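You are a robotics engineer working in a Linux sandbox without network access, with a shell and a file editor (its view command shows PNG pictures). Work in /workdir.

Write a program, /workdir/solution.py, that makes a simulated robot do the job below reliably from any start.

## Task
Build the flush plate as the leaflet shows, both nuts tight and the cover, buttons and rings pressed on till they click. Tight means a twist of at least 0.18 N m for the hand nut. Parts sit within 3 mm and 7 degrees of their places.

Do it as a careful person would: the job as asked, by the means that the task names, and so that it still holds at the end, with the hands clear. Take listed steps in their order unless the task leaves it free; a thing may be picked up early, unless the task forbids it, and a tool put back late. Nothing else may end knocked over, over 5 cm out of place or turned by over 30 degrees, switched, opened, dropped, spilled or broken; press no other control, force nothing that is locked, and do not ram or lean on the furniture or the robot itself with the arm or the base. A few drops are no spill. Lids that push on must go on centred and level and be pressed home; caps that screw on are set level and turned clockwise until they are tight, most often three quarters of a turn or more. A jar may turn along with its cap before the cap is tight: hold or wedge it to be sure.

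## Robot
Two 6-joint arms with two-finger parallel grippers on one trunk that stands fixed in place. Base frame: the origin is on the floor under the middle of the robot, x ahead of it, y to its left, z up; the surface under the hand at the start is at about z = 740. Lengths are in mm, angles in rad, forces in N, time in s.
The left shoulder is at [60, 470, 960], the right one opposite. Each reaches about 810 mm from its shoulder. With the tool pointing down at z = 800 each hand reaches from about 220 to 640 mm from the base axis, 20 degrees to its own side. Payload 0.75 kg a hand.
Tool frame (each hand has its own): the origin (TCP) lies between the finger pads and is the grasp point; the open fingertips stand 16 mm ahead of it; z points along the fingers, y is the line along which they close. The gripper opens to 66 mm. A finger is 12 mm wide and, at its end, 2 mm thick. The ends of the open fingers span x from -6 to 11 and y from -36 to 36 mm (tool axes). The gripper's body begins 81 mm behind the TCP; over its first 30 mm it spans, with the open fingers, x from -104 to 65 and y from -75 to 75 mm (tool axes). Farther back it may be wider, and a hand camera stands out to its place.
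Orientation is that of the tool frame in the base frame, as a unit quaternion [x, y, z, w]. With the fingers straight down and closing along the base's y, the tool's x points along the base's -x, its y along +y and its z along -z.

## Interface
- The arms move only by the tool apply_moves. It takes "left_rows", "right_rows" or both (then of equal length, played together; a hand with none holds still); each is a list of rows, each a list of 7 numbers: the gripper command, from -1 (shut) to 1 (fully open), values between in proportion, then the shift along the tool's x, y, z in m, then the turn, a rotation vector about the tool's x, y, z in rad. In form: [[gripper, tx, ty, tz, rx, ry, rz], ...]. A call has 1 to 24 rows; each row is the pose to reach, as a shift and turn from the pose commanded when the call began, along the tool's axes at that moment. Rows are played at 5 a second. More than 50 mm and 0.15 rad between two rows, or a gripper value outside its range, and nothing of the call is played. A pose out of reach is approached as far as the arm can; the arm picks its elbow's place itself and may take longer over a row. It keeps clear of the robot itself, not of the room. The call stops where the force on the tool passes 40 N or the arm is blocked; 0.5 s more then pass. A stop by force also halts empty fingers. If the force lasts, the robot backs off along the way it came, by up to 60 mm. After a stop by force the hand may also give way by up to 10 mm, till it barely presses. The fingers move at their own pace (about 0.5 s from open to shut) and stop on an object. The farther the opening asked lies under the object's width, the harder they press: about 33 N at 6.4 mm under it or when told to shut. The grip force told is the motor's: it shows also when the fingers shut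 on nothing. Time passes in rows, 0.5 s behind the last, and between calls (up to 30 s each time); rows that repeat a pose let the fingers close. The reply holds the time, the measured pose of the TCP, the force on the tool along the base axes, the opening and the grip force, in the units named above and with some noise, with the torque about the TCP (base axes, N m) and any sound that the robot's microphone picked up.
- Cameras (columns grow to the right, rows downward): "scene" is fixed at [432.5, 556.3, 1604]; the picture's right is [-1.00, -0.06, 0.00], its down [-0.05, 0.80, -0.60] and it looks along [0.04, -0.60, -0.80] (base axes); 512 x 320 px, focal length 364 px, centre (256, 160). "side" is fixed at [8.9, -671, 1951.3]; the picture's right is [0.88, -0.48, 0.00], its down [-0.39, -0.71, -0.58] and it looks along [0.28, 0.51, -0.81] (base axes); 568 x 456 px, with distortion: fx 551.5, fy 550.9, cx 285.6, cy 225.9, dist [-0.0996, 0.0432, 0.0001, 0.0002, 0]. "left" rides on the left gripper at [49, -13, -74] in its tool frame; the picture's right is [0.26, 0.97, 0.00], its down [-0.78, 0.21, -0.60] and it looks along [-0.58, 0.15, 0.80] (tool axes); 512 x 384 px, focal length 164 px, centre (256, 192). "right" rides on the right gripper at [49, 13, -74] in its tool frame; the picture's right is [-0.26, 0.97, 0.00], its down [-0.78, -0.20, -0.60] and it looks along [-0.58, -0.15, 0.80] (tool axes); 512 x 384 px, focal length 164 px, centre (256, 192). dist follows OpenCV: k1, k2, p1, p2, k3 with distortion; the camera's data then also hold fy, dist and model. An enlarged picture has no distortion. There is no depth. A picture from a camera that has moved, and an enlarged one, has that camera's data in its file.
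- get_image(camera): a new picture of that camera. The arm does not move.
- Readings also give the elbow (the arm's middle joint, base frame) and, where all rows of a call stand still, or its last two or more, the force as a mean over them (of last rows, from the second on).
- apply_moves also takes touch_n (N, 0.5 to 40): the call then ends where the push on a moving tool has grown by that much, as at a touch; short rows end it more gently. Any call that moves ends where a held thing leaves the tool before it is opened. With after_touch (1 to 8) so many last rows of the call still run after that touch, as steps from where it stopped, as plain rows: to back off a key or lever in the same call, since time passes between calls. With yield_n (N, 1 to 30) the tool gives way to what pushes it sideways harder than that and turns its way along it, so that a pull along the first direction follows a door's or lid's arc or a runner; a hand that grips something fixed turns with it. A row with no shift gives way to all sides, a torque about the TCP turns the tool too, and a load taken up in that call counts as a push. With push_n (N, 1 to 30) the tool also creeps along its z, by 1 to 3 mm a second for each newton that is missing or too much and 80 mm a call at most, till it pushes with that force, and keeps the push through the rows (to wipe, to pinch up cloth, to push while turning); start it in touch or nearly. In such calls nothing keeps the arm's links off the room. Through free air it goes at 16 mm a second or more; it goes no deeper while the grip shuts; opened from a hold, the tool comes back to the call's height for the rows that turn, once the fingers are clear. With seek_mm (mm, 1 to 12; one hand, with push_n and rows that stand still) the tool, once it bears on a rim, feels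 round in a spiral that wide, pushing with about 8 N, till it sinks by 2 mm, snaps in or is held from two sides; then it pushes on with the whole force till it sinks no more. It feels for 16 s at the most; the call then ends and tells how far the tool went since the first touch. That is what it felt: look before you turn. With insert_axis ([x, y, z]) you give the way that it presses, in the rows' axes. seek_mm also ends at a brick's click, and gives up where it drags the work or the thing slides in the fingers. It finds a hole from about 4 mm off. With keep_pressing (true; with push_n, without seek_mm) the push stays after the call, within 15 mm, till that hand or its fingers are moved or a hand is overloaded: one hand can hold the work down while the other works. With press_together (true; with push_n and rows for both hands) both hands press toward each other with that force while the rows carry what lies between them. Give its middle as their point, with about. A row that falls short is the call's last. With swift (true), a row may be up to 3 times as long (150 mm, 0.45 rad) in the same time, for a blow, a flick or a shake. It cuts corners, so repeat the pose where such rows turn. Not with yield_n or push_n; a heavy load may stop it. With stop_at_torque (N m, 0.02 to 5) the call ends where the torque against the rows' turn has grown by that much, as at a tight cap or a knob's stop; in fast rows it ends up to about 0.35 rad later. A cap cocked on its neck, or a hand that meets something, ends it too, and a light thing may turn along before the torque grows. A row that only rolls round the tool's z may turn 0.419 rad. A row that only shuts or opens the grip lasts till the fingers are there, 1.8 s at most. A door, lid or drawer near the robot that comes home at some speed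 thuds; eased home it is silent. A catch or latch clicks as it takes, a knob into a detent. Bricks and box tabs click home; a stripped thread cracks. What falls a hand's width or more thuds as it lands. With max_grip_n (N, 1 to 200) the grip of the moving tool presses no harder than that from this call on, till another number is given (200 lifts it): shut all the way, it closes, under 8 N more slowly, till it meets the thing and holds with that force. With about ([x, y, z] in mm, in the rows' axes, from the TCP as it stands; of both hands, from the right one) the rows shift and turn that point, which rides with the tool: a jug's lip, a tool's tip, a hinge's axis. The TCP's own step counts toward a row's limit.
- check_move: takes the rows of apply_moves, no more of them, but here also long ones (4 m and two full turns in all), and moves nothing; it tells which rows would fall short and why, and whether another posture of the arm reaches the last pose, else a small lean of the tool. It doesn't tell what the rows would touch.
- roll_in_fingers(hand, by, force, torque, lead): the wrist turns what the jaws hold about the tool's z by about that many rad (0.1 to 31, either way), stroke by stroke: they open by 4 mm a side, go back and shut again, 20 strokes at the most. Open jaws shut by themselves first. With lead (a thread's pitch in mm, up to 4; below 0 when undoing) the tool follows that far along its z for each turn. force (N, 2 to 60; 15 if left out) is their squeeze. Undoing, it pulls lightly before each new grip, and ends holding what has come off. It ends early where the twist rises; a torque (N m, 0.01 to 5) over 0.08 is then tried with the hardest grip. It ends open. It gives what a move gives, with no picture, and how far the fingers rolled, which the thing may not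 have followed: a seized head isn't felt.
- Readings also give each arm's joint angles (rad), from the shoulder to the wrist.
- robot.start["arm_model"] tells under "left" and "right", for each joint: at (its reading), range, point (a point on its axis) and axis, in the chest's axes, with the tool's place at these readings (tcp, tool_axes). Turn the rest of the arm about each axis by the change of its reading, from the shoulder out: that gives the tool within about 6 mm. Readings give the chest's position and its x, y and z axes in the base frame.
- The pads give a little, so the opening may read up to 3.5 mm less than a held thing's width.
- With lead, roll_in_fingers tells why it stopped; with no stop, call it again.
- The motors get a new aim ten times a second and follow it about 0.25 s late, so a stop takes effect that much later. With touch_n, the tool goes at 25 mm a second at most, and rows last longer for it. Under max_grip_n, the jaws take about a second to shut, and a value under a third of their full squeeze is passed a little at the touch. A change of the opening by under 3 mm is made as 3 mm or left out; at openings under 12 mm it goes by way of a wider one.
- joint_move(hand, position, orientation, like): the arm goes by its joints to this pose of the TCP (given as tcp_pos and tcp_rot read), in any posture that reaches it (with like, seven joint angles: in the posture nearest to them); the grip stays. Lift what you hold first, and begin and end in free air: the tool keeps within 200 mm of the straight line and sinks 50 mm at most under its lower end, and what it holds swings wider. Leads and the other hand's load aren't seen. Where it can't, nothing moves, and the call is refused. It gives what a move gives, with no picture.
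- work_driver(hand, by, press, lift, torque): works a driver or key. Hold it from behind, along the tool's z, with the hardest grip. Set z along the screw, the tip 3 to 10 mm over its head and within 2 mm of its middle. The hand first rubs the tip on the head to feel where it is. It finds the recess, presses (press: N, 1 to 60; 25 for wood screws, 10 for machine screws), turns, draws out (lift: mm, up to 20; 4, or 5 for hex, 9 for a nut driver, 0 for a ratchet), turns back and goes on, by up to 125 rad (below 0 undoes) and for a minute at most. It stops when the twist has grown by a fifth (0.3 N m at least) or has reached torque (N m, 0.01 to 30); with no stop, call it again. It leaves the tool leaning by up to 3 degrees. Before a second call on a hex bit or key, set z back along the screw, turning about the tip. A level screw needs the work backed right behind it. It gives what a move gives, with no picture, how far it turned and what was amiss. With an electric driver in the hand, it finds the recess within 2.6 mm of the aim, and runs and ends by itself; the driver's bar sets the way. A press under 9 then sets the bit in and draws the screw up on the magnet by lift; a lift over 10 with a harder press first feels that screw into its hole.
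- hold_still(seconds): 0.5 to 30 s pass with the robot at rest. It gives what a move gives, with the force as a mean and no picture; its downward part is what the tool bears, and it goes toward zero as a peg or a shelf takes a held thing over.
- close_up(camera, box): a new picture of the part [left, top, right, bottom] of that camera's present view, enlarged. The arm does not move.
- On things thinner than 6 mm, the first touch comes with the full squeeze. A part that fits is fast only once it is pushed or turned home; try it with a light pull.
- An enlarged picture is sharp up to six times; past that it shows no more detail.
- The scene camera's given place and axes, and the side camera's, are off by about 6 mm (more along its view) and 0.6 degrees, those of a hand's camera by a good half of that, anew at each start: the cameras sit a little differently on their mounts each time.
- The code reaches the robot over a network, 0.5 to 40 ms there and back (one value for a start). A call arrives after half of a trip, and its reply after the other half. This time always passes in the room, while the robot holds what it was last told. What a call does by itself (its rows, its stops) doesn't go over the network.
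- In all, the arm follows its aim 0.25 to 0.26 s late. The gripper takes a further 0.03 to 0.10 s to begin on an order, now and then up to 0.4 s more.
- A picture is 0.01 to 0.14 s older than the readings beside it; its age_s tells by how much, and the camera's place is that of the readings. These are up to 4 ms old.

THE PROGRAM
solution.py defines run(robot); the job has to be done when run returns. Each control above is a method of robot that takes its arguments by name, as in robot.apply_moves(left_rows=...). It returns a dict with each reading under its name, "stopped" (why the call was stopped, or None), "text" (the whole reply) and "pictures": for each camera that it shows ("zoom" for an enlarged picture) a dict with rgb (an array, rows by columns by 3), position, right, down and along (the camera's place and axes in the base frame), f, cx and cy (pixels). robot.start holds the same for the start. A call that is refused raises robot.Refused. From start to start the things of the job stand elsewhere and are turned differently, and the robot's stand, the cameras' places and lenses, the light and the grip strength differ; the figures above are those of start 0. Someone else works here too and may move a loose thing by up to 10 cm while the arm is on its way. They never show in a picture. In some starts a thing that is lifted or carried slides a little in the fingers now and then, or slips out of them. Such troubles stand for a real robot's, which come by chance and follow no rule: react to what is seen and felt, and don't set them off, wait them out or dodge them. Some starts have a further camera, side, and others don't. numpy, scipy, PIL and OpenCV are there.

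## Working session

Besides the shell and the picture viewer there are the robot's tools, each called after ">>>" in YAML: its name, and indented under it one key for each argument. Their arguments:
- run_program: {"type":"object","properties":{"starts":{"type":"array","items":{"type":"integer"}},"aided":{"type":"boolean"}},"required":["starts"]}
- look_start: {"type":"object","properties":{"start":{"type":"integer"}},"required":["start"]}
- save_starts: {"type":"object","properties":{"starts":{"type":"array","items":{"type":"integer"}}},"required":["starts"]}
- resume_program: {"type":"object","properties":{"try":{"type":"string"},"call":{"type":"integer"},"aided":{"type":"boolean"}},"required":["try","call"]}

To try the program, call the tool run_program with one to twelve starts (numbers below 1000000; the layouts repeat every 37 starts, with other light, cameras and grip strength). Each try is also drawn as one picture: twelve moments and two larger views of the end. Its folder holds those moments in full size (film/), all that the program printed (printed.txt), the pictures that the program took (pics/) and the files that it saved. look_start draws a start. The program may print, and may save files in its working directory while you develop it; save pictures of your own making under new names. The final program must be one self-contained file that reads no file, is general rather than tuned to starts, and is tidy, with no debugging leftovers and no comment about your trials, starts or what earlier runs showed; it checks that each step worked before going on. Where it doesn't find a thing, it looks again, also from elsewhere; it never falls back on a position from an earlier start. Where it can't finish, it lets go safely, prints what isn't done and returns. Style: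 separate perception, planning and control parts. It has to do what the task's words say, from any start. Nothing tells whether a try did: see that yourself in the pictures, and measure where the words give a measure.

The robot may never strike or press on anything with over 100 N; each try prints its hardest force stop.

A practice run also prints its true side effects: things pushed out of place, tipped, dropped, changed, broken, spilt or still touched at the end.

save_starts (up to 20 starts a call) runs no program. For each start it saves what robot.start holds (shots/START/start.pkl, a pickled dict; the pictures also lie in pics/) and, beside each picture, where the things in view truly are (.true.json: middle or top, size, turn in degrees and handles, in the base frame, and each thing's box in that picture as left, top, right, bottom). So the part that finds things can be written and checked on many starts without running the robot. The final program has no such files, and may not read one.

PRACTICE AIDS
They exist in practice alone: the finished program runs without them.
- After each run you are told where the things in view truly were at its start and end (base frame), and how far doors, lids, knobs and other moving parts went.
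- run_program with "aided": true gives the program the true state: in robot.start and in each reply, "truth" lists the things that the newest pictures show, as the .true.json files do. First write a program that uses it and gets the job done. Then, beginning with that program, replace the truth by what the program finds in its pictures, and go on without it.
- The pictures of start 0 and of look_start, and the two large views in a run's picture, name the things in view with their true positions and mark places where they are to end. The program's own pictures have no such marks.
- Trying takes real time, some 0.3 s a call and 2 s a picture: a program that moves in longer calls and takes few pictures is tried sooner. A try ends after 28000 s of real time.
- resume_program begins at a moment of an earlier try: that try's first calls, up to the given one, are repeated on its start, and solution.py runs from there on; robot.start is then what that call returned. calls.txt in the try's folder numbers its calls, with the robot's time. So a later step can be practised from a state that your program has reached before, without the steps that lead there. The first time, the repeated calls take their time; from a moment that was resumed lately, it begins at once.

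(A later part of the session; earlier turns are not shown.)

```bash
cd /workdir && cat src/a_math.py src/b_model.py src/c_kin.py
```

```text
"""Builds the flush plate with two arms, guided by the hand cameras.

The file has five parts: geometry, models of the things and of the robot, perception, planning
and control. Lengths are in mm, angles in rad. Poses are 4 x 4 matrices. The "work frame" has its
origin under the middle of the back plate, on top of the board, with x toward the wall and z up.
"""
import cv2
import numpy as np
from scipy.ndimage import distance_transform_edt, gaussian_filter1d, maximum_filter
from scipy.spatial import ConvexHull
from scipy.spatial.transform import Rotation

# ======================================================================================
# Geometry
# ======================================================================================

X, Y, Z = np.eye(3)
norm = np.linalg.norm


def unit(v):
    v = np.asarray(v, float)
    return v / np.maximum(norm(v, axis=-1, keepdims=True), 1e-12)


def wrap(angle):
    return (angle + np.pi) % (2 * np.pi) - np.pi


def turn(vector):
    """Rotation matrix of a rotation vector."""
    return cv2.Rodrigues(np.asarray(vector, float))[0]


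def turn_of(rotation):
    return Rotation.from_matrix(rotation).as_rotvec()


def turn_between(a, b):
    """The shortest rotation vector that takes direction a to direction b."""
    axis = np.cross(a, b)
    if norm(axis) < 1e-9:
        axis = np.cross(a, X if abs(a[0]) < 0.9 else Y) * 1e-9
    return unit(axis) * np.arctan2(norm(axis), np.dot(a, b))


def frame(position=(0, 0, 0), rotation=np.eye(3)):
    pose = np.eye(4)
    pose[:3, :3], pose[:3, 3] = rotation, position
    return pose


def level(x, y, z=0.0, yaw=0.0):
    return frame((x, y, z), turn(Z * yaw))


def yaw_of(pose):
    return np.arctan2(pose[1, 0] - pose[0, 1], pose[0, 0] + pose[1, 1])


def tilt_of(pose):
    return np.arccos(np.clip(pose[2, 2], -1, 1))


def inv(pose):
    return frame(-pose[:3, :3].T @ pose[:3, 3], pose[:3, :3].T)


def put(pose, points):
    return np.asarray(points, float) @ pose[:3, :3].T + pose[:3, 3]


def shifted(pose, shift):
    return frame(pose[:3, 3] + shift, pose[:3, :3])


def raised(pose, height):
    return shifted(pose, Z * height)


def nudged(pose, step, centre=None):
    """The pose shifted by step[:3] and turned by step[3:] about a centre (else its origin)."""
    centre = pose[:3, 3] if centre is None else centre
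    rotation = turn(step[3:])
    return frame(rotation @ (pose[:3, 3] - centre) + centre + step[:3], rotation @ pose[:3, :3])


def step_between(a, b):
    """The step for which nudged(a, step) is b."""
    return np.r_[b[:3, 3] - a[:3, 3], turn_of(b[:3, :3] @ a[:3, :3].T)]


def skew(v):
    return np.array([[0, -v[2], v[1]], [v[2], 0, -v[0]], [-v[1], v[0], 0]])


def spread(shift, angle):
    """Covariance of a step with these standard deviations."""
    return np.diag(np.r_[np.ones(3) * shift, np.ones(3) * angle] ** 2)


# ======================================================================================
# Models of the things and of the robot
# ======================================================================================

class Shape:
    """A rigid shape: samples along its edges, for matching pictures, and the solids it fills.

    A sample holds its place, its tangent, the normals of the two faces that meet there, its
    spacing, how well it shows when both faces are seen, and its number along the edge."""

    def __init__(self):
        self.edges, self.walls, self.solids = np.zeros((0, 15)), [], []

    @staticmethod
    def _samples(points, tangent, face_a, face_b, spacing, crease):
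        one = np.ones((len(points), 1))
        return np.hstack([points, tangent * one, face_a * one, face_b * one, spacing * one, crease * one,
                          np.arange(len(points))[:, None]])

    def line(self, p, q, face_a, face_b, crease=1.0):
        p, q = np.array(p, float), np.array(q, float)
        count = 8 * int(np.ceil(norm(q - p) / 12))
        points = p + (q - p) * ((np.arange(count) + 0.5) / count)[:, None]
        self.edges = np.vstack([self.edges, self._samples(points, unit(q - p), unit(face_a), unit(face_b),
                                                          norm(q - p) / count, crease)])
        return self

    def prism(self, corners, bottom, top, which='tsb', crease=1.0):
        """Top, side and bottom edges of an upright prism whose corners run anticlockwise."""
        corners = np.c_[corners, np.zeros(len(corners))]
        for p, q, r in zip(corners, np.roll(corners, -1, 0), np.roll(corners, -2, 0)):
            face = np.cross(q - p, Z)
            if 't' in which:
                self.line(p + Z * top, q + Z * top, face, Z, crease)
            if 'b' in which:
                self.line(p + Z * bottom, q + Z * bottom, face, -Z, crease)
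            if 's' in which:
                self.line(q + Z * bottom, q + Z * top, face, np.cross(r - q, Z), crease)
        return self

    def box(self, low, high, which='', holes=()):
        """A solid box with upright holes (x, y, radius), and those of its edges that are named."""
        (x0, y0, z0), (x1, y1, z1) = low, high = np.sort([low, high], axis=0)
        self.solids.append((np.vstack([np.eye(3), -np.eye(3)]), np.r_[high, -low], None, holes))
        return self.prism([(x0, y0), (x1, y0), (x1, y1), (x0, y1)], z0, z1, which)

    def hull(self, points):
        planes = np.unique(np.round(ConvexHull(points).equations, 6), axis=0)
        self.solids.append((planes[:, :3], -planes[:, 3], None, ()))
        return self

    def tube(self, bore, radius, bottom, top, at=(0, 0)):
        self.solids.append((np.array([Z, -Z]), np.array([top, -bottom]), (*at, radius), [(*at, bore)] * bool(bore)))
        return self

    def lathe(self, profile, at=(0, 0), crease=0.5):
        """Edges of a turned profile of (radius, z) points that has the material on its left."""
        profile = np.array(profile, float)
        way = unit(np.diff(profile, axis=0))
        for (radius, z), before, after in zip(profile[1:], way, way[1:]):
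            count = int(max(32, 2 ** np.ceil(np.log2(8 * radius))))
            angle = np.arange(count) * 2 * np.pi / count
            out = np.c_[np.cos(angle), np.sin(angle), 0 * angle]
            faces = [out * w[1] - Z * w[0] for w in (before, after)]
            self.edges = np.vstack([self.edges, self._samples(out * radius + (*at, z), np.cross(Z, out), *faces,
                                                              2 * np.pi * radius / count, crease)])
        self.walls += [(np.array([*at, 0.0]), p[0], p[1], q[1]) for p, q, w in zip(profile, profile[1:], way)
                       if w[1] > 0.98 and q[1] - p[1] > 2]
        return self

    def samples(self, eye):
        """The edge samples, with the outlines that round walls have as seen from a point."""
        rows = [self.edges]
        for axis, radius, bottom, top in self.walls:
            toward = (eye - axis) * (1, 1, 0)
            if norm(toward) < 1.2 * radius:
                continue
            cosine, toward = radius / norm(toward), unit(toward)
            for side in (-1, 1):
                out = toward * cosine + np.cross(Z, toward) * side * np.sqrt(1 - cosine ** 2)
                heights = bottom + (top - bottom) * (np.arange(16)[:, None] + 0.5) / 16
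                rows.append(self._samples(axis + out * radius + Z * heights, Z, out + 0.2 * toward,
                                          out - 0.2 * toward, (top - bottom) / 16, 1))
        return np.vstack(rows)

    def first_hit(self, origin, rays, graze=0.0):
        """How far unit rays run till they enter a solid and stay in it for more than a graze."""
        def through_circle(x, y, radius):
            offset, flat = origin[:2] - (x, y), rays[:, :2]
            a, b = (flat ** 2).sum(1) + 1e-12, flat @ offset
            square = b * b - a * (offset @ offset - radius ** 2)
            half = np.sqrt(np.maximum(square, 0))
            return np.where(square > 0, (-b - half) / a, np.inf), np.where(square > 0, (half - b) / a, -np.inf)

        nearest = np.full(len(rays), np.inf)
        for normals, levels, circle, holes in self.solids:
            slope = normals @ rays.T
            slope[np.abs(slope) < 1e-9] = 1e-9
            cross = (levels - normals @ origin)[:, None] / slope
            enter, leave = np.where(slope < 0, cross, -np.inf).max(0), np.where(slope > 0, cross, np.inf).min(0)
            if circle:
                a, b = through_circle(*circle)
                enter, leave = np.maximum(enter, a), np.minimum(leave, b)
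            for hole in holes:
                a, b = through_circle(*hole)
                enter = np.where((a <= enter + graze) & (b > enter), b, enter)
            nearest = np.where((leave > enter + graze) & (enter > 0), np.minimum(nearest, enter), nearest)
        return nearest

    def distance(self, points):
        """A lower bound on the distance of points from the solids; negative inside."""
        nearest = np.full(len(points), np.inf)
        for normals, levels, circle, holes in self.solids:
            away = (normals @ points.T - levels[:, None]).max(0)
            if circle:
                away = np.maximum(away, np.hypot(*(points[:, :2] - circle[:2]).T) - circle[2])
            for x, y, radius in holes:
                away = np.maximum(away, radius - np.hypot(*(points[:, :2] - (x, y)).T))
            nearest = np.minimum(nearest, away)
        return nearest


class Body:
    def __init__(self, shape, pose=None):
        self.shape, self.pose = shape, np.eye(4) if pose is None else pose


# The back plate and what goes on it. Heights count from the board.
PLATE_TOP, POST_TOP, SOCKET_TOP, STUD_TOP = 8.0, 40.9, 18.1, 34.1
PITCH = 42.0  # studs (along x), sockets and cover holes (along y) lie this far from the middle
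COUNTER = -9.0
BOARD = np.array([[-160.0, -340.0], [220.0, 320.0]])


def plate_shape():
    shape = Shape().box((-60.8, -93.8, 0), (60.8, 93.8, PLATE_TOP - 0.45), 't')
    for a in (-1, 1):
        for b in (-1, 1):
            shape.box((a * 51.05, b * 84.2, PLATE_TOP), (a * 60.95, b * 93.8, POST_TOP), 'ts')
        shape.lathe([(15, PLATE_TOP), (10, PLATE_TOP), (10, SOCKET_TOP - 0.9), (9.1, SOCKET_TOP), (7.2, SOCKET_TOP),
                     (6.3, SOCKET_TOP - 0.9), (6.3, PLATE_TOP)], (0, a * PITCH))
        shape.tube(6.3, 10, PLATE_TOP, SOCKET_TOP, (0, a * PITCH))
        shape.lathe([(2.93, PLATE_TOP), (2.93, STUD_TOP - 1), (1.95, STUD_TOP), (0, STUD_TOP)], (a * PITCH, 0))
        shape.tube(0, 3, PLATE_TOP, STUD_TOP, (a * PITCH, 0))
    return shape


def board_shape():
    """The board with the wooden blocks that hold the back plate."""
    shape = Shape().box((*BOARD[0], COUNTER), (*BOARD[1], -0.6))
    (x0, y0), (x1, y1) = BOARD
    shape.line((x0, y0, -0.6), (x0, y1, -0.6), -X, Z)
    for b, y in ((-1, y0), (1, y1)):
        shape.line((x0, y, -0.6), (x1, y, -0.6), b * Y, Z)
        for a in (-1, 1):
            shape.box((a * 39.55, b * 94.7, 0), (a * 69.4, b * 102.35, 7), 'ts')
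            shape.box((a * 61.7, b * 72.6, 0), (a * 69.4, b * 102.35, 7), 'ts')
    return shape


def leaflet_shape():
    low, high = [[np.array([104.6 + 0.24 * z, y, z]) for y in (-280.5, 140.5)] for z in (0.5, 296)]
    face = (-1, 0, 0.24)
    shape = Shape().line(*low, face, -Z).line(low[0], high[0], face, -Y).line(low[1], high[1], face, Y)
    return shape.hull(low + high + [(219, y, 0) for y in (-280, 140)])


def fixtures_shape():
    """The other wooden rails, rings and pegs on the board."""
    shape = Shape()
    for a in (-1, 1):
        shape.box((117, 240 + a * 17, 0), (153, 240 + a * 27, 10))
    for x, y, radius in ((-35, 155, 12), (-35, 217, 12), (-35, 277, 6), (-97, 277, 6), (-97, 217, 3), (-97, 155, 3),
                         (-100, -151, 5.5), (-100, -224, 5.5)):
        shape.tube(0, radius, 0, 10, (x, y))
    return shape


def room_shape():
    """The counter, the wall and the row of toiletries beside the board."""
    shape = Shape().box((-175, -1200, -100), (230, 1200, COUNTER)).box((220, -1200, -100), (400, 1200, 900))
    return shape.box((-116, -420, COUNTER), (30, -372, 14)).box((55, -420, COUNTER), (112, -372, 65))


def brace_shape():
    half = [(54, -13), (54, 13), (16, 13), (16, 64), (-16, 64), (-16, 13)]
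    shape = Shape().prism(half + [(-x, -y) for x, y in half], 0, 10, crease=0.5)
    wide, narrow = [(0, a * PITCH, 10.5) for a in (-1, 1)], [(a * PITCH, 0, 3.5) for a in (-1, 1)]
    for x, y, radius in wide + narrow:
        shape.lathe([(radius + 2, 10), (radius, 10), (radius, 0), (radius + 2, 0)], (x, y), 0.7)
    return shape.box((-16, -64, 0), (16, 64, 10), holes=wide).box((-54, -13, 0), (54, 13, 10), holes=narrow)


COVER_HOLES = [(0, PITCH, 26.8), (0, -PITCH, 20.9)]


def cover_shape():
    shape = Shape().prism([(-65, -98), (65, -98), (65, 98), (-65, 98)], 0, 37)
    for x, y, radius in COVER_HOLES:
        shape.lathe([(radius + 5, 37), (radius, 37), (radius, 33), (radius + 5, 33)], (x, y), 1)
    for a in (-1, 1):
        shape.box((a * 62, -98, 0), (a * 65, 98, 37)).box((-65, a * 95, 0), (65, a * 98, 37))
    return shape.box((-65, -98, 33), (65, 98, 37), holes=COVER_HOLES)


def rod_shape():
    return Shape().lathe([(0, 0), (5, 0), (6, 1), (6, 33), (5, 34), (0, 34)]).tube(0, 6, 0, 34)


def spring_shape():
    shape = Shape().lathe([(7.6, 7), (7.6, 0.6), (8.8, 0.6), (8.8, 13.4), (7.6, 13.4), (7.6, 7)], crease=0)
    return shape.tube(7.6, 8.8, 0.6, 13.4)


def nut_shape():
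    shape = Shape().lathe([(0, 0), (8, 0), (8, 6), (13.3, 6), (14.05, 6.8), (14.05, 16), (13.1, 17), (4.4, 17),
                           (3.4, 16), (3.4, 0)])
    return shape.tube(3.4, 14, 6, 17).tube(3.4, 8, 0, 6)


def button_shape(radius):
    edge = radius + 0.15
    shape = Shape().lathe([(0, 0), (10, 0), (10, 10), (edge - 1.3, 10), (edge, 11.3), (edge, 22.5),
                           (edge - 1.55, 24), (0, 24)])
    return shape.tube(0, radius, 10, 24).tube(0, 10, 0, 10)


def ring_shape(radius):
    bore, spigot = radius - 5.8, radius - 3
    shape = Shape().lathe([(bore, 5), (bore, 0.7), (bore + 0.7, 0), (spigot, 0), (spigot, 5), (radius - 0.7, 5),
                           (radius, 5.6), (radius, 10.15), (radius - 0.8, 11), (bore + 0.8, 11), (bore, 10.15), (bore, 5)])
    return shape.tube(bore, radius, 5, 11).tube(bore, spigot, 0, 5)


PINCH = np.array([2.6, 0, 10])  # the middle of the pads' ends, in the tool frame
TIP = np.array([7.6, 0, 16])  # the edge of the fingertips that is lowest when the tool leans


def finger_corners(gap, side):
    """Corners of a finger's cross-sections, from its tip to its root, in the tool frame."""
    sections = [(16, -2.4, 7.6, -0.1, 1.7), (-24, -16.6, 15.5, 3.95, 20), (-48, -25, 27, 5, 36), (-85, -30, 27, 5, 36)]
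    return np.array([[(x, side * (gap / 2 + y), z) for x, y in ((x1, y0), (x1, y1), (x0, y1), (x0, y0))]
                     for z, x0, x1, y0, y1 in sections])


def fingers_shape(gap):
    shape = Shape()
    for side in (-1, 1):
        corners = finger_corners(gap, side)
        tip, base = corners[:2]
        faces = np.cross(np.roll(tip, -1, 0) - tip, base - tip)
        faces *= np.sign(((tip - corners[:2].mean((0, 1))) * faces).sum(1))[:, None]
        for k in range(4):
            shape.line(tip[k], tip[(k + 1) % 4], faces[k], Z, 0.5).line(tip[k], base[k], faces[k - 1], faces[k], 0.5)
        shape.hull(corners[:2].reshape(-1, 3)).hull(corners[1:].reshape(-1, 3))
    return shape


def box_points(low, high, spacing):
    grid = np.meshgrid(*[np.linspace(a, b, int((b - a) / spacing) + 2) for a, b in zip(low, high)])
    points = np.stack(grid, -1).reshape(-1, 3)
    return points[(np.isclose(points, low) | np.isclose(points, high)).any(1)]


HAND_POINTS = np.vstack([box_points((-32, -77, -100), (32, 77, -66), 12), box_points((30, -30, -105), (66, 30, -70), 12),
                         box_points((-116, -24, -140), (-40, 24, -92), 16), box_points((-40, -36, -235), (36, 36, -100), 24)])


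def tool_points(gap):
    """Points on the hand and on its fingers, in the tool frame."""
    points = [HAND_POINTS]
    for side in (-1, 1):
        corners = finger_corners(gap, side)
        for lower, upper, rings in zip(corners, corners[1:3], (10, 4)):
            for along in np.arange(rings) / rings:
                ring = lower + (upper - lower) * along
                points += [ring + (np.roll(ring, 1, 0) - ring) * k / 3 for k in range(3)]
    return np.vstack(points)


class Kind:
    """What is known of a kind of part.

    `pinches` are the places where it can be taken: x, y, the heading along the pads, the width
    between them and a cost. The fingertips reach down to the height `tips` on it, and press with
    `squeeze`. `spins` are the turns about its axis that leave it alike."""

    def __init__(self, shape, radius, height, tips, pinches=None, spins=None, squeeze=200):
        self.shape, self.radius, self.height, self.tips, self.squeeze = shape, radius, height, tips, squeeze
        self.round = pinches is None
        self.pinches = pinches or [(0, 0, 0, 2 * radius, 0)]
        self.spins = spins or np.arange(24) * np.pi / 12


def both_ways(pinches):
    return [(x, y, heading + back, width, cost) for x, y, heading, width, cost in pinches for back in (0, np.pi)]


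BRACE = Kind(brace_shape(), 66, 10, 1.5, spins=[0, np.pi], pinches=both_ways(
    [(-x, 0, 0, 26, x / 60) for x in (32, 44)] + [(0, y, np.pi / 2, 32, y / 60) for y in (29, 42, 55)]))
COVER = Kind(cover_shape(), 118, 37, 25, spins=[0], pinches=both_ways(
    [(0, -3, 0, 37, 0), (0, -80.5, 0, 36, 1.5), (0, 83.5, 0, 30, 1.5),
     (-43, -PITCH, np.pi / 2, 45, 2), (-46, PITCH, np.pi / 2, 39, 2)]))
NUT = Kind(nut_shape(), 13.6, 17, 5)
RED_ROD, BLUE_ROD = [Kind(rod_shape(), 6, 34, 17) for _ in range(2)]
SPRING = Kind(spring_shape(), 9, 14, 2.5, squeeze=12)
LARGE_BUTTON, SMALL_BUTTON = [Kind(button_shape(radius), radius, 24, 16) for radius in (23, 17)]
LARGE_RING, SMALL_RING = [Kind(ring_shape(radius), radius, 11, 4.5) for radius in (29.6, 23.65)]


class Part(Body):
    """A part: where it is believed to be, and where it belongs.

    On its way down it first meets what takes it at the height `entry`, and comes to rest at the
    height `rest` until it is screwed or pressed home."""

    def __init__(self, name, kind, place, entry, rest, home):
        super().__init__(kind.shape)
        self.name, self.kind, self.seat, self.entry, self.rest = name, kind, level(*place, home), entry, rest
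        self.pose, self.seated = None, False

    def at(self, height):
        return raised(self.seat, height - self.seat[2, 3])

    def corners(self, pose=None):
        reach = self.kind.radius * (1 if self.kind.round else 0.8)
        return put(self.pose if pose is None else pose,
                   [(x, y, z) for x in (-reach, reach) for y in (-reach, reach) for z in (0, self.kind.height)])


def parts_list():
    """The parts in the leaflet's order."""
    middle, red, blue = (0, 0), (0, PITCH), (0, -PITCH)
    return [Part('cross brace', BRACE, middle, STUD_TOP, 8, 8),
            Part('far hand nut', NUT, (PITCH, 0), STUD_TOP, 24, 18),
            Part('near hand nut', NUT, (-PITCH, 0), STUD_TOP, 24, 18),
            Part('red push rod', RED_ROD, red, SOCKET_TOP, 8, 8),
            Part('blue push rod', BLUE_ROD, blue, SOCKET_TOP, 8, 8),
            Part('spring on the red rod', SPRING, red, 42, 18, 18),
            Part('spring on the blue rod', SPRING, blue, 42, 18, 18),
            Part('cover plate', COVER, middle, POST_TOP, 10, 9),
            Part('large flush button', LARGE_BUTTON, red, 42, 33, 32),
            Part('small flush button', SMALL_BUTTON, blue, 42, 33, 32),
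            Part('large trim ring', LARGE_RING, red, 56, 42, 41),
            Part('small trim ring', SMALL_RING, blue, 56, 42, 41)]


class Linkage:
    """Closed-form kinematics of one arm, in the base frame.

    The joints are: waist, shoulder, elbow, forearm roll, wrist pitch and hand roll. All are zero
    with the arm stretched out level along x; the pitches count downward."""

    TOOL = np.array([[0.0, 0, 1], [0, 1, 0], [-1, 0, 0]])

    def __init__(self, model, chest):
        self.used = [k for k, (low, high) in enumerate(model['range']) if high > low]
        points, tcp = np.array(model['point']) + chest, np.array(model['tcp']) + chest
        self.shoulder = points[1]
        self.upper = norm(points[3] - points[1])
        self.fore = norm(points[5] - points[3])
        self.hand = norm(tcp - points[5])
        q = self.inverse(frame(tcp, np.transpose(model['tool_axes'])))
        self.sign = np.sign((self.chain(q)[2] * np.array(model['axis'])[self.used]).sum(1))
        self.zero = q - self.sign * np.array(model['at'])[self.used]
        self.low, self.high = np.sort(self.sign * np.array(model['range'])[self.used].T + self.zero, axis=0)

    def chain(self, q):
        """The tool's pose, and a point on and the direction of each joint's axis."""
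        rotation, point, points, axes = np.eye(3), self.shoulder, [], []
        for angle, axis, length in zip(q, (Z, Y, Y, X, Y, X), (0, self.upper, self.fore, 0, self.hand, 0)):
            points.append(point)
            axes.append(rotation @ axis)
            rotation = rotation @ turn(axis * angle)
            point = point + rotation[:, 0] * length
        return frame(point, rotation @ self.TOOL), np.array(points), np.array(axes)

    def forward(self, q):
        return self.chain(q)[0]

    def jacobian(self, q, point=None):
        """Step of the tool, about a point that rides with it, per turn of each joint."""
        pose, points, axes = self.chain(q)
        point = pose[:3, 3] if point is None else point
        return np.vstack([np.cross(axes, point - points).T, axes.T])

    def stretch(self, pose):
        """Distance from the shoulder to the wrist."""
        return norm(pose[..., :3, 3] - pose[..., :3, 2] * self.hand - self.shoulder, axis=-1)

    def inverse(self, pose):
        x, y, z = pose[:3, 3] - pose[:3, 2] * self.hand - self.shoulder
        cosine = (x * x + y * y + z * z - self.upper ** 2 - self.fore ** 2) / (2 * self.upper * self.fore)
        waist, elbow = np.arctan2(y, x), np.arccos(np.clip(cosine, -1, 0.999))
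        shoulder = -np.arctan2(z, np.hypot(x, y)) - np.arctan2(self.fore * np.sin(elbow),
                                                               self.upper + self.fore * np.cos(elbow))
        r = (turn(Z * waist) @ turn(Y * (shoulder + elbow))).T @ pose[:3, :3] @ self.TOOL.T
        return np.array([waist, shoulder, elbow, np.arctan2(r[1, 0], -r[2, 0]),
                         np.arccos(np.clip(r[0, 0], -1, 1)), np.arctan2(r[0, 1], r[0, 2])])

    def fuse(self, pose, angles):
        """Joint angles that agree best with a reading of the tool's pose and of the joints."""
        q = self.sign * np.array(angles)[self.used] + self.zero
        weight = np.r_[[1 / 0.06] * 3, [1 / 0.0006] * 3]
        rows = np.vstack([self.jacobian(q) * weight[:, None], np.eye(6) / 0.0008])
        misfit = np.r_[step_between(self.forward(q), pose) * weight, np.zeros(6)]
        return q + np.linalg.lstsq(rows, misfit, rcond=None)[0]


def pointing(heading, tilt):
    """Tool orientation: the fingers close level and lean toward the heading by the tilt."""
    return turn(Z * heading) @ turn(-Y * tilt) @ np.diag([-1.0, 1, -1])
```

```bash
cd /workdir && cat src/d_see.py src/d_tell.py
```

```text
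# ======================================================================================
# Perception
# ======================================================================================

class Picture:
    """A picture with its pinhole camera. `told` is the camera's pose as the robot gives it."""

    def __init__(self, data):
        left, _, right = np.linalg.svd(np.transpose([data['right'], data['down'], data['along']]))
        self.told = frame(data['position'], left @ right)
        self.pose = self.told
        self.rgb = data['rgb'].astype(np.float32)
        self.focal, self.centre = data['f'], np.array([data['cx'], data['cy']]) - 0.5
        self.size = np.array(self.rgb.shape[1::-1])
        self._edge_maps = {}

    def project(self, points):
        """Pixels and depths of points."""
        local = put(inv(self.pose), points)
        return local[..., :2] / np.maximum(local[..., 2:], 1e-3) * self.focal + self.centre, local[..., 2]

    def inside(self, pixels, margin=3):
        return ((pixels > margin) & (pixels < self.size - 1 - margin)).all(-1)

    def flow(self, points, centre):
        """How the pixels of points move per step of those points about a centre."""
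        axes, local = self.pose[:3, :3].T, put(inv(self.pose), points)
        shift = (axes[:2] - (local[:, :2] / local[:, 2:])[:, :, None] * axes[2]) * (self.focal / local[:, 2, None, None])
        return np.concatenate([shift, np.cross((points - centre)[:, None], shift)], 2)

    def edge_map(self, blur):
        """Edge strength, levelled out, as a vector of twice the edge normal's angle."""
        if blur not in self._edge_maps:
            scale = max(0.8, blur / 3)
            smooth = cv2.GaussianBlur(np.log(self.rgb + 24), (0, 0), scale)
            across, down = cv2.Sobel(smooth, cv2.CV_32F, 1, 0) / 8, cv2.Sobel(smooth, cv2.CV_32F, 0, 1) / 8
            xx, yy, xy = [(a * b) @ np.ones(3, np.float32) for a, b in ((across, across), (down, down), (across, down))]
            levelled = np.dstack([xx - yy, 2 * xy]) / (xx + yy + (0.06 / scale) ** 2)[..., None]
            self._edge_maps[blur] = cv2.GaussianBlur(levelled, (0, 0), blur * 0.7)
        return self._edge_maps[blur]

    def find_edges(self, pixels, normals, reach):
        """Offset along its normal of the best edge near each pixel, and trust in it (0 to 1)."""
        half = int(np.ceil(2 * (reach + 3)))
        offsets = np.arange(-half, half + 1) * 0.5
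        line, along = pixels[:, None] + offsets[:, None] * normals[:, None], normals[:, None, ::-1] * (-1, 1)
        profile = np.mean([lookup(self.rgb, line + k * along, cv2.BORDER_REPLICATE) for k in range(-2, 3)], axis=0)
        slope = 2 * norm(gaussian_filter1d(profile, 1.4, axis=1, order=1), axis=2) / (profile.mean((1, 2))[:, None] + 30)
        before, here, after = slope[:, :-2], slope[:, 1:-1], slope[:, 2:]
        offsets = offsets[1:-1]
        merit = np.sqrt(here) * np.exp(-0.7 * (offsets / reach) ** 2) * ((here >= before) & (here > after)
                                                                         & (np.abs(offsets) <= reach))
        best = np.arange(len(pixels)), merit.argmax(1)
        before, here, after, found = before[best], here[best], after[best], merit[best] > 0
        fine = 0.25 * (before - after) / np.minimum(before - 2 * here + after, -1e-9)
        return (offsets[best[1]] + fine) * found, found * here ** 2 / (here ** 2 + 0.04 ** 2)


def lookup(image, pixels, border=cv2.BORDER_CONSTANT):
    """Interpolated values of an image at a two-dimensional array of pixels."""
    return cv2.remap(image, np.asarray(pixels, np.float32), None, cv2.INTER_LINEAR, borderMode=border)


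def in_sight(eye, points, bodies, own=None):
    """Which points no body hides. The points may lie on the surface of the body `own`."""
    rays, free = unit(points - eye), np.ones(len(points), bool)
    for body in bodies:
        back = inv(body.pose)
        hit = body.shape.first_hit(put(back, eye), rays @ back[:3, :3].T, 1.2 if body is own else 0)
        free &= hit > norm(points - eye, axis=1) - 1.5
    return free


class Outline:
    """The samples of some bodies' edges that a picture should show, about `spacing` pixels apart."""

    def __init__(self, picture, bodies, screens=(), spacing=4.0):
        eye, parts = picture.pose[:3, 3], []
        for body in bodies:
            local_eye = put(inv(body.pose), eye)
            samples = body.shape.samples(local_eye)
            a, b = [((local_eye - samples[:, :3]) * samples[:, k:k + 3]).sum(1) > 0 for k in (6, 9)]
            weights = np.where(a & b, samples[:, 13], a | b)
            points = put(body.pose, samples[:, :3])
            pixels, depth = picture.project(points)
            tangent = (picture.project(points + 0.01 * samples[:, 3:6] @ body.pose[:3, :3].T)[0] - pixels) * 100
            length = norm(tangent, axis=1) + 1e-9
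            every = 2 ** np.clip(np.round(np.log2(spacing / (length * samples[:, 12]))), 0, 8)
            keep = np.flatnonzero((weights > 0) & (depth > 15) & picture.inside(pixels)
                                  & (samples[:, 14] % every == every // 2) & (length * depth > 0.25 * picture.focal))
            if len(keep):
                keep = keep[in_sight(eye, points[keep], [*bodies, *screens], body)]
            parts.append((points[keep], pixels[keep], unit(tangent[keep, ::-1] * (1, -1)), weights[keep],
                          picture.focal / depth[keep]))
        self.picture = picture
        self.points, self.pixels, self.normals, self.weights, self.scale = map(np.concatenate, zip(*parts))

    def agreement(self, pixels, blur):
        """For each set of pixels (sets x samples x 2), the sum of the edges that fit the samples."""
        x, y = self.normals.T
        wanted = (np.c_[x * x - y * y, 2 * x * y] * self.weights[:, None]).astype(np.float32).ravel()
        return np.concatenate([lookup(self.picture.edge_map(blur), some).reshape(len(some), -1) @ wanted
                               for some in np.array_split(pixels, len(pixels) // 2000 + 1)])


class Match:
    """Lays the edges of bodies on those in pictures, by one step of them all about a centre.

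    `cov` is the covariance of that step beforehand. `riders` move along and `screens` stay; both
    only hide edges. Afterwards `step` is the best step, `information` its inverse covariance as
    the pictures alone give it, `share` the part of the visible edges that was found and `count`
    the number of samples."""

    def __init__(self, pictures, bodies, cov, centre, screens=(), riders=()):
        self.pictures, self.bodies, self.riders, self.screens = pictures, bodies, riders, list(screens)
        self.centre, self.cov = np.array(centre, float), cov + np.eye(6) * 1e-12
        self.step, self.information, self.share, self.count = np.zeros(6), np.zeros((6, 6)), 0.0, 0
        for shrink in (1.0, 0.35):
            self._search(np.linalg.cholesky(self.cov) * shrink)
        for width in (10, 6, 4, 4):
            self._refine(width)

    def moved(self, pose):
        return nudged(pose, self.step, self.centre)

    def _outlines(self, spacing):
        bodies, riders = [[Body(b.shape, self.moved(b.pose)) for b in group] for group in (self.bodies, self.riders)]
        outlines = [Outline(picture, bodies, riders + self.screens, spacing) for picture in self.pictures]
        return [(o, o.picture.flow(o.points, self.centre + self.step[:3])) for o in outlines if len(o.points) > 5]

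    def _search(self, root):
        """Random search that narrows down while the edge maps sharpen."""
        views = [(o, (flow @ root).astype(np.float32)) for o, flow in self._outlines(7)]
        sways = [np.sqrt((flow ** 2).sum((1, 2)).mean()) for _, flow in views]
        if not views or max(sways) < 2:
            return
        rng, mean, width, best = np.random.default_rng(0), np.zeros(6), np.eye(6), np.zeros((1, 6))
        for sharpening in (3, 4.5, 6, 9, 13):
            tries = np.vstack([best, mean + rng.standard_normal((1000, 6)) @ width.T]).astype(np.float32)
            score = 0
            for (outline, flow), sway in zip(views, sways):
                blur = 1.5 * 2 ** (np.clip(np.round(2 * np.log2(sway / sharpening / 1.5)), 0, 5) / 2)
                pixels = (tries @ flow.reshape(-1, 6).T).reshape(len(tries), -1, 2) + outline.pixels.astype(np.float32)
                score = score + outline.agreement(pixels, blur)
            best = tries[np.argsort(0.004 * abs(score.max()) * (tries ** 2).sum(1) - score)[:30]]
            mean, width = best[:10].mean(0), np.linalg.cholesky(np.cov(best.T) * 1.2 + 1e-4 * np.eye(6))
        self.step = self.step + root @ best[0]

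    def _refine(self, width):
        """Robust least squares on the nearest edges, within `width` times their usual misfit."""
        rows = []
        for outline, flow in self._outlines(4):
            usual = np.hypot(0.35, 0.1 * np.median(outline.scale))
            offsets, trust = outline.picture.find_edges(outline.pixels, outline.normals, width * usual)
            rows.append((np.einsum('ni,nij->nj', outline.normals, flow) / usual, offsets / usual, trust, outline.weights))
        if not rows:
            return
        slopes, offsets, trust, weights = map(np.concatenate, zip(*rows))
        prior, change = np.linalg.inv(self.cov), np.zeros(6)
        for _ in range(6):
            misfit = offsets - slopes @ change
            # Neighbouring samples err alike, so each counts for a fifth.
            pull = slopes.T * (0.2 * weights * trust / (1 + (3.5 * misfit / width) ** 2) ** 2)
            change = np.linalg.solve(pull @ slopes + prior, pull @ offsets - prior @ self.step)
        self.step, self.information, self.count = self.step + change, pull @ slopes, len(misfit)
        self.share = ((np.abs(misfit) < 1.7) * trust * weights).sum() / weights.sum()

    @property
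    def cov_after(self):
        return np.linalg.inv(self.information + np.linalg.inv(self.cov))


def board_places(pictures, bodies, height):
    """Likely poses of the work frame in the base frame, the best first, from far pictures."""
    xs, ys, yaws = np.arange(300, 700, 8.0), np.arange(-260, 260, 8.0), np.radians(np.arange(-12, 13, 3))
    places = np.stack(np.meshgrid(xs, ys, [height], indexing='ij'), -1).reshape(-1, 1, 3)
    middle, score = places.mean((0, 1)), np.zeros((len(yaws), len(places)))
    for picture, blur in pictures:
        for k, yaw in enumerate(yaws):
            picture.pose = picture.told
            outline = Outline(picture, [Body(b.shape, level(*middle, yaw) @ b.pose) for b in bodies], spacing=8)
            if len(outline.points):
                score[k] += outline.agreement(picture.project(outline.points - middle + places)[0], blur)
    score = score.reshape(len(yaws), len(xs), len(ys))
    peaks = np.argwhere(score == maximum_filter(score, (5, 7, 7)))
    peaks = peaks[np.argsort(-score[tuple(peaks.T)])]
    return [(level(xs[i], ys[j], height, yaws[k]), score[k, i, j]) for k, i, j in peaks[:5]]


class Calibration:
    """Where one hand truly is in the work frame, learnt from where its camera is found to be.

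    The unknowns are the work frame's place and turn (4), an offset of each joint (6) and the
    error of the camera's mount (6). What they leave over varies smoothly with the posture, and
    drifts from sight to sight, since the plate and the board lie loose."""

    LEFT_OVER, JITTER, REACH = spread(0.8, 0.005), spread(0.1, 0.0007), 0.4
    DRIFT = spread((0.25, 0.25, 0.12), (0.0003, 0.0003, 0.0008))

    def __init__(self, link, place, mount, mount_cov):
        self.link, self.mount = link, mount
        self.guess = np.r_[place[:3, 3], yaw_of(place), np.zeros(12)]
        self.prior = np.diag(np.r_[14, 14, 2, 0.03, [0.03] * 6, np.zeros(6)] ** 2)
        self.prior[10:, 10:] = mount_cov
        self.values, self.sights = self.guess, []
        self.postures, self.slopes = np.zeros((0, 6)), np.zeros((0, 16))
        self.pulls, self.inverse = np.zeros((0, 6)), np.zeros((0, 0))

    @property
    def base(self):
        """The base frame in the work frame."""
        return inv(level(*self.values[:4]))

    @property
    def camera_in_tool(self):
        return nudged(self.mount, self.values[10:])

    def _nominal(self, q):
        """The camera's pose by the unknowns alone, and its slopes in them."""
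        base, q = self.base, q + self.values[4:10]
        tool = self.link.forward(q)
        camera = tool @ self.camera_in_tool
        axes, tool_axes = np.kron(np.eye(2), base[:3, :3]), np.kron(np.eye(2), tool[:3, :3])
        place = -np.c_[np.eye(6)[:, :3], np.r_[np.cross(Z, camera[:3, 3] - self.values[:3]), Z]]
        return base @ camera, axes @ np.hstack([place, self.link.jacobian(q, camera[:3, 3]), tool_axes])

    def _likeness(self, q):
        return np.exp(-0.5 * ((self.postures - q) ** 2).sum(1) / self.REACH ** 2)

    def camera(self, q):
        nominal = self.base @ self.link.forward(q + self.values[4:10]) @ self.camera_in_tool
        return nudged(nominal, self.LEFT_OVER @ (self._likeness(q) @ self.pulls))

    def camera_cov(self, q):
        slopes = self._nominal(q)[1]
        shared = slopes @ self.prior @ self.slopes.T + np.kron(self._likeness(q), self.LEFT_OVER)
        return slopes @ self.prior @ slopes.T + self.LEFT_OVER + self.JITTER - shared @ self.inverse @ shared.T

    def tool(self, q):
        return self.camera(q) @ inv(self.camera_in_tool)

    def true_joints(self, tool):
        return self.link.inverse(inv(self.base) @ tool)

    def joints(self, tool, rounds=2):
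        """The joint readings at which the tool has this pose."""
        q = self.true_joints(tool) - self.values[4:10]
        for _ in range(rounds):
            q = self.true_joints(tool @ inv(self.tool(q)) @ self.base @ self.link.forward(q + self.values[4:10]))
            q = q - self.values[4:10]
        return q

    def learn(self, q, camera, information):
        """Takes in that the camera was found at this pose while the joints read q."""
        self.sights.append((q, camera, np.linalg.inv(information + np.linalg.inv(spread(50, 0.3))) + self.JITTER))
        if len(self.sights) > 36:
            postures = np.array([sight[0] for sight in self.sights])
            del self.sights[np.argmin([norm(postures[k + 1:] - postures[k], axis=1).min() for k in range(32)])]
        self.postures = np.array([sight[0] for sight in self.sights])
        ages = np.arange(len(self.sights))[::-1]
        noise = np.kron([self._likeness(posture) for posture in self.postures], self.LEFT_OVER)
        noise += np.kron(np.minimum.outer(ages, ages), self.DRIFT)
        for k, sight in enumerate(self.sights):
            noise[6 * k:6 * k + 6, 6 * k:6 * k + 6] += sight[2]
        for _ in range(3 if len(self.sights) < 8 else 1):
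            poses, slopes = zip(*[self._nominal(posture) for posture in self.postures])
            self.slopes = np.vstack(slopes)
            misfit = np.concatenate([step_between(pose, sight[1]) for pose, sight in zip(poses, self.sights)])
            self.inverse = np.linalg.inv(self.slopes @ self.prior @ self.slopes.T + noise)
            pulls = self.inverse @ (misfit + self.slopes @ (self.values - self.guess))
            self.values, self.pulls = self.guess + self.prior @ self.slopes.T @ pulls, pulls.reshape(-1, 6)


class Scene:
    """What is believed about the work place, and how the hands' pictures keep it up to date."""

    def __init__(self):
        self.plate, self.board, self.leaflet = Body(plate_shape()), Body(board_shape()), Body(leaflet_shape())
        self.furniture = [Body(fixtures_shape()), Body(room_shape())]
        self.parts = parts_list()

    @property
    def fixed(self):
        return [self.plate, self.board, self.leaflet]

    @property
    def lying(self):
        """The parts that are known to lie somewhere, built in or loose."""
        return [part for part in self.parts if part.pose is not None]

    def things(self, but=None):
        return self.fixed + [part for part in self.lying if part is not but]

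    def obstacles(self, but=None):
        return self.things(but) + self.furniture

    @staticmethod
    def hand(arm):
        """The fingers of a hand and what they hold."""
        bodies = [Body(fingers_shape(arm.gap), arm.pose)]
        return bodies + [Body(arm.load.shape, arm.pose @ arm.hold)] if arm.load else bodies

    def locate(self, arm, pictures, close=False):
        """Finds the camera in the work frame; from close by, by the assembly alone."""
        marks = [self.plate] + [part for part in self.lying if part.seated and part.kind is not SPRING]
        marks += [] if close else [self.board, self.leaflet]
        camera = pictures[-1].pose
        match = Match(pictures, marks, arm.calibration.camera_cov(arm.q) * 1.5 + spread(0.5, 0.001), camera[:3, 3],
                      self.hand(arm), [body for body in self.things() if body not in marks])
        if match.share > 0.25:
            arm.calibration.learn(arm.q, inv(match.moved(np.eye(4))) @ camera, match.information)
        for picture in pictures:
            picture.pose = arm.calibration.camera(arm.q)
        return match

    def match_part(self, arm, pictures, part, pose, shift, tilt=0.002, spin=0.03):
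        """Matches a part that lies near a pose, give or take these shifts and turns."""
        cov = spread(shift, (tilt, tilt, 0 if part.kind.round else spin))
        return Match(pictures, [Body(part.shape, pose)], cov, pose[:3, 3], self.things(part) + self.hand(arm))

    def match_load(self, arm, pictures, slide):
        """Matches what a hand holds. It can slide along the pads and pivot between them."""
        fingers, load = self.hand(arm)
        axes = np.kron(np.eye(2), fingers.pose[:3, :3])
        cov = axes @ spread((slide, 0.4, slide), (0.012, 0.03 * slide, 0.012)) @ axes.T
        return Match(pictures, [load], cov, put(fingers.pose, PINCH), self.things() + [fingers])
```

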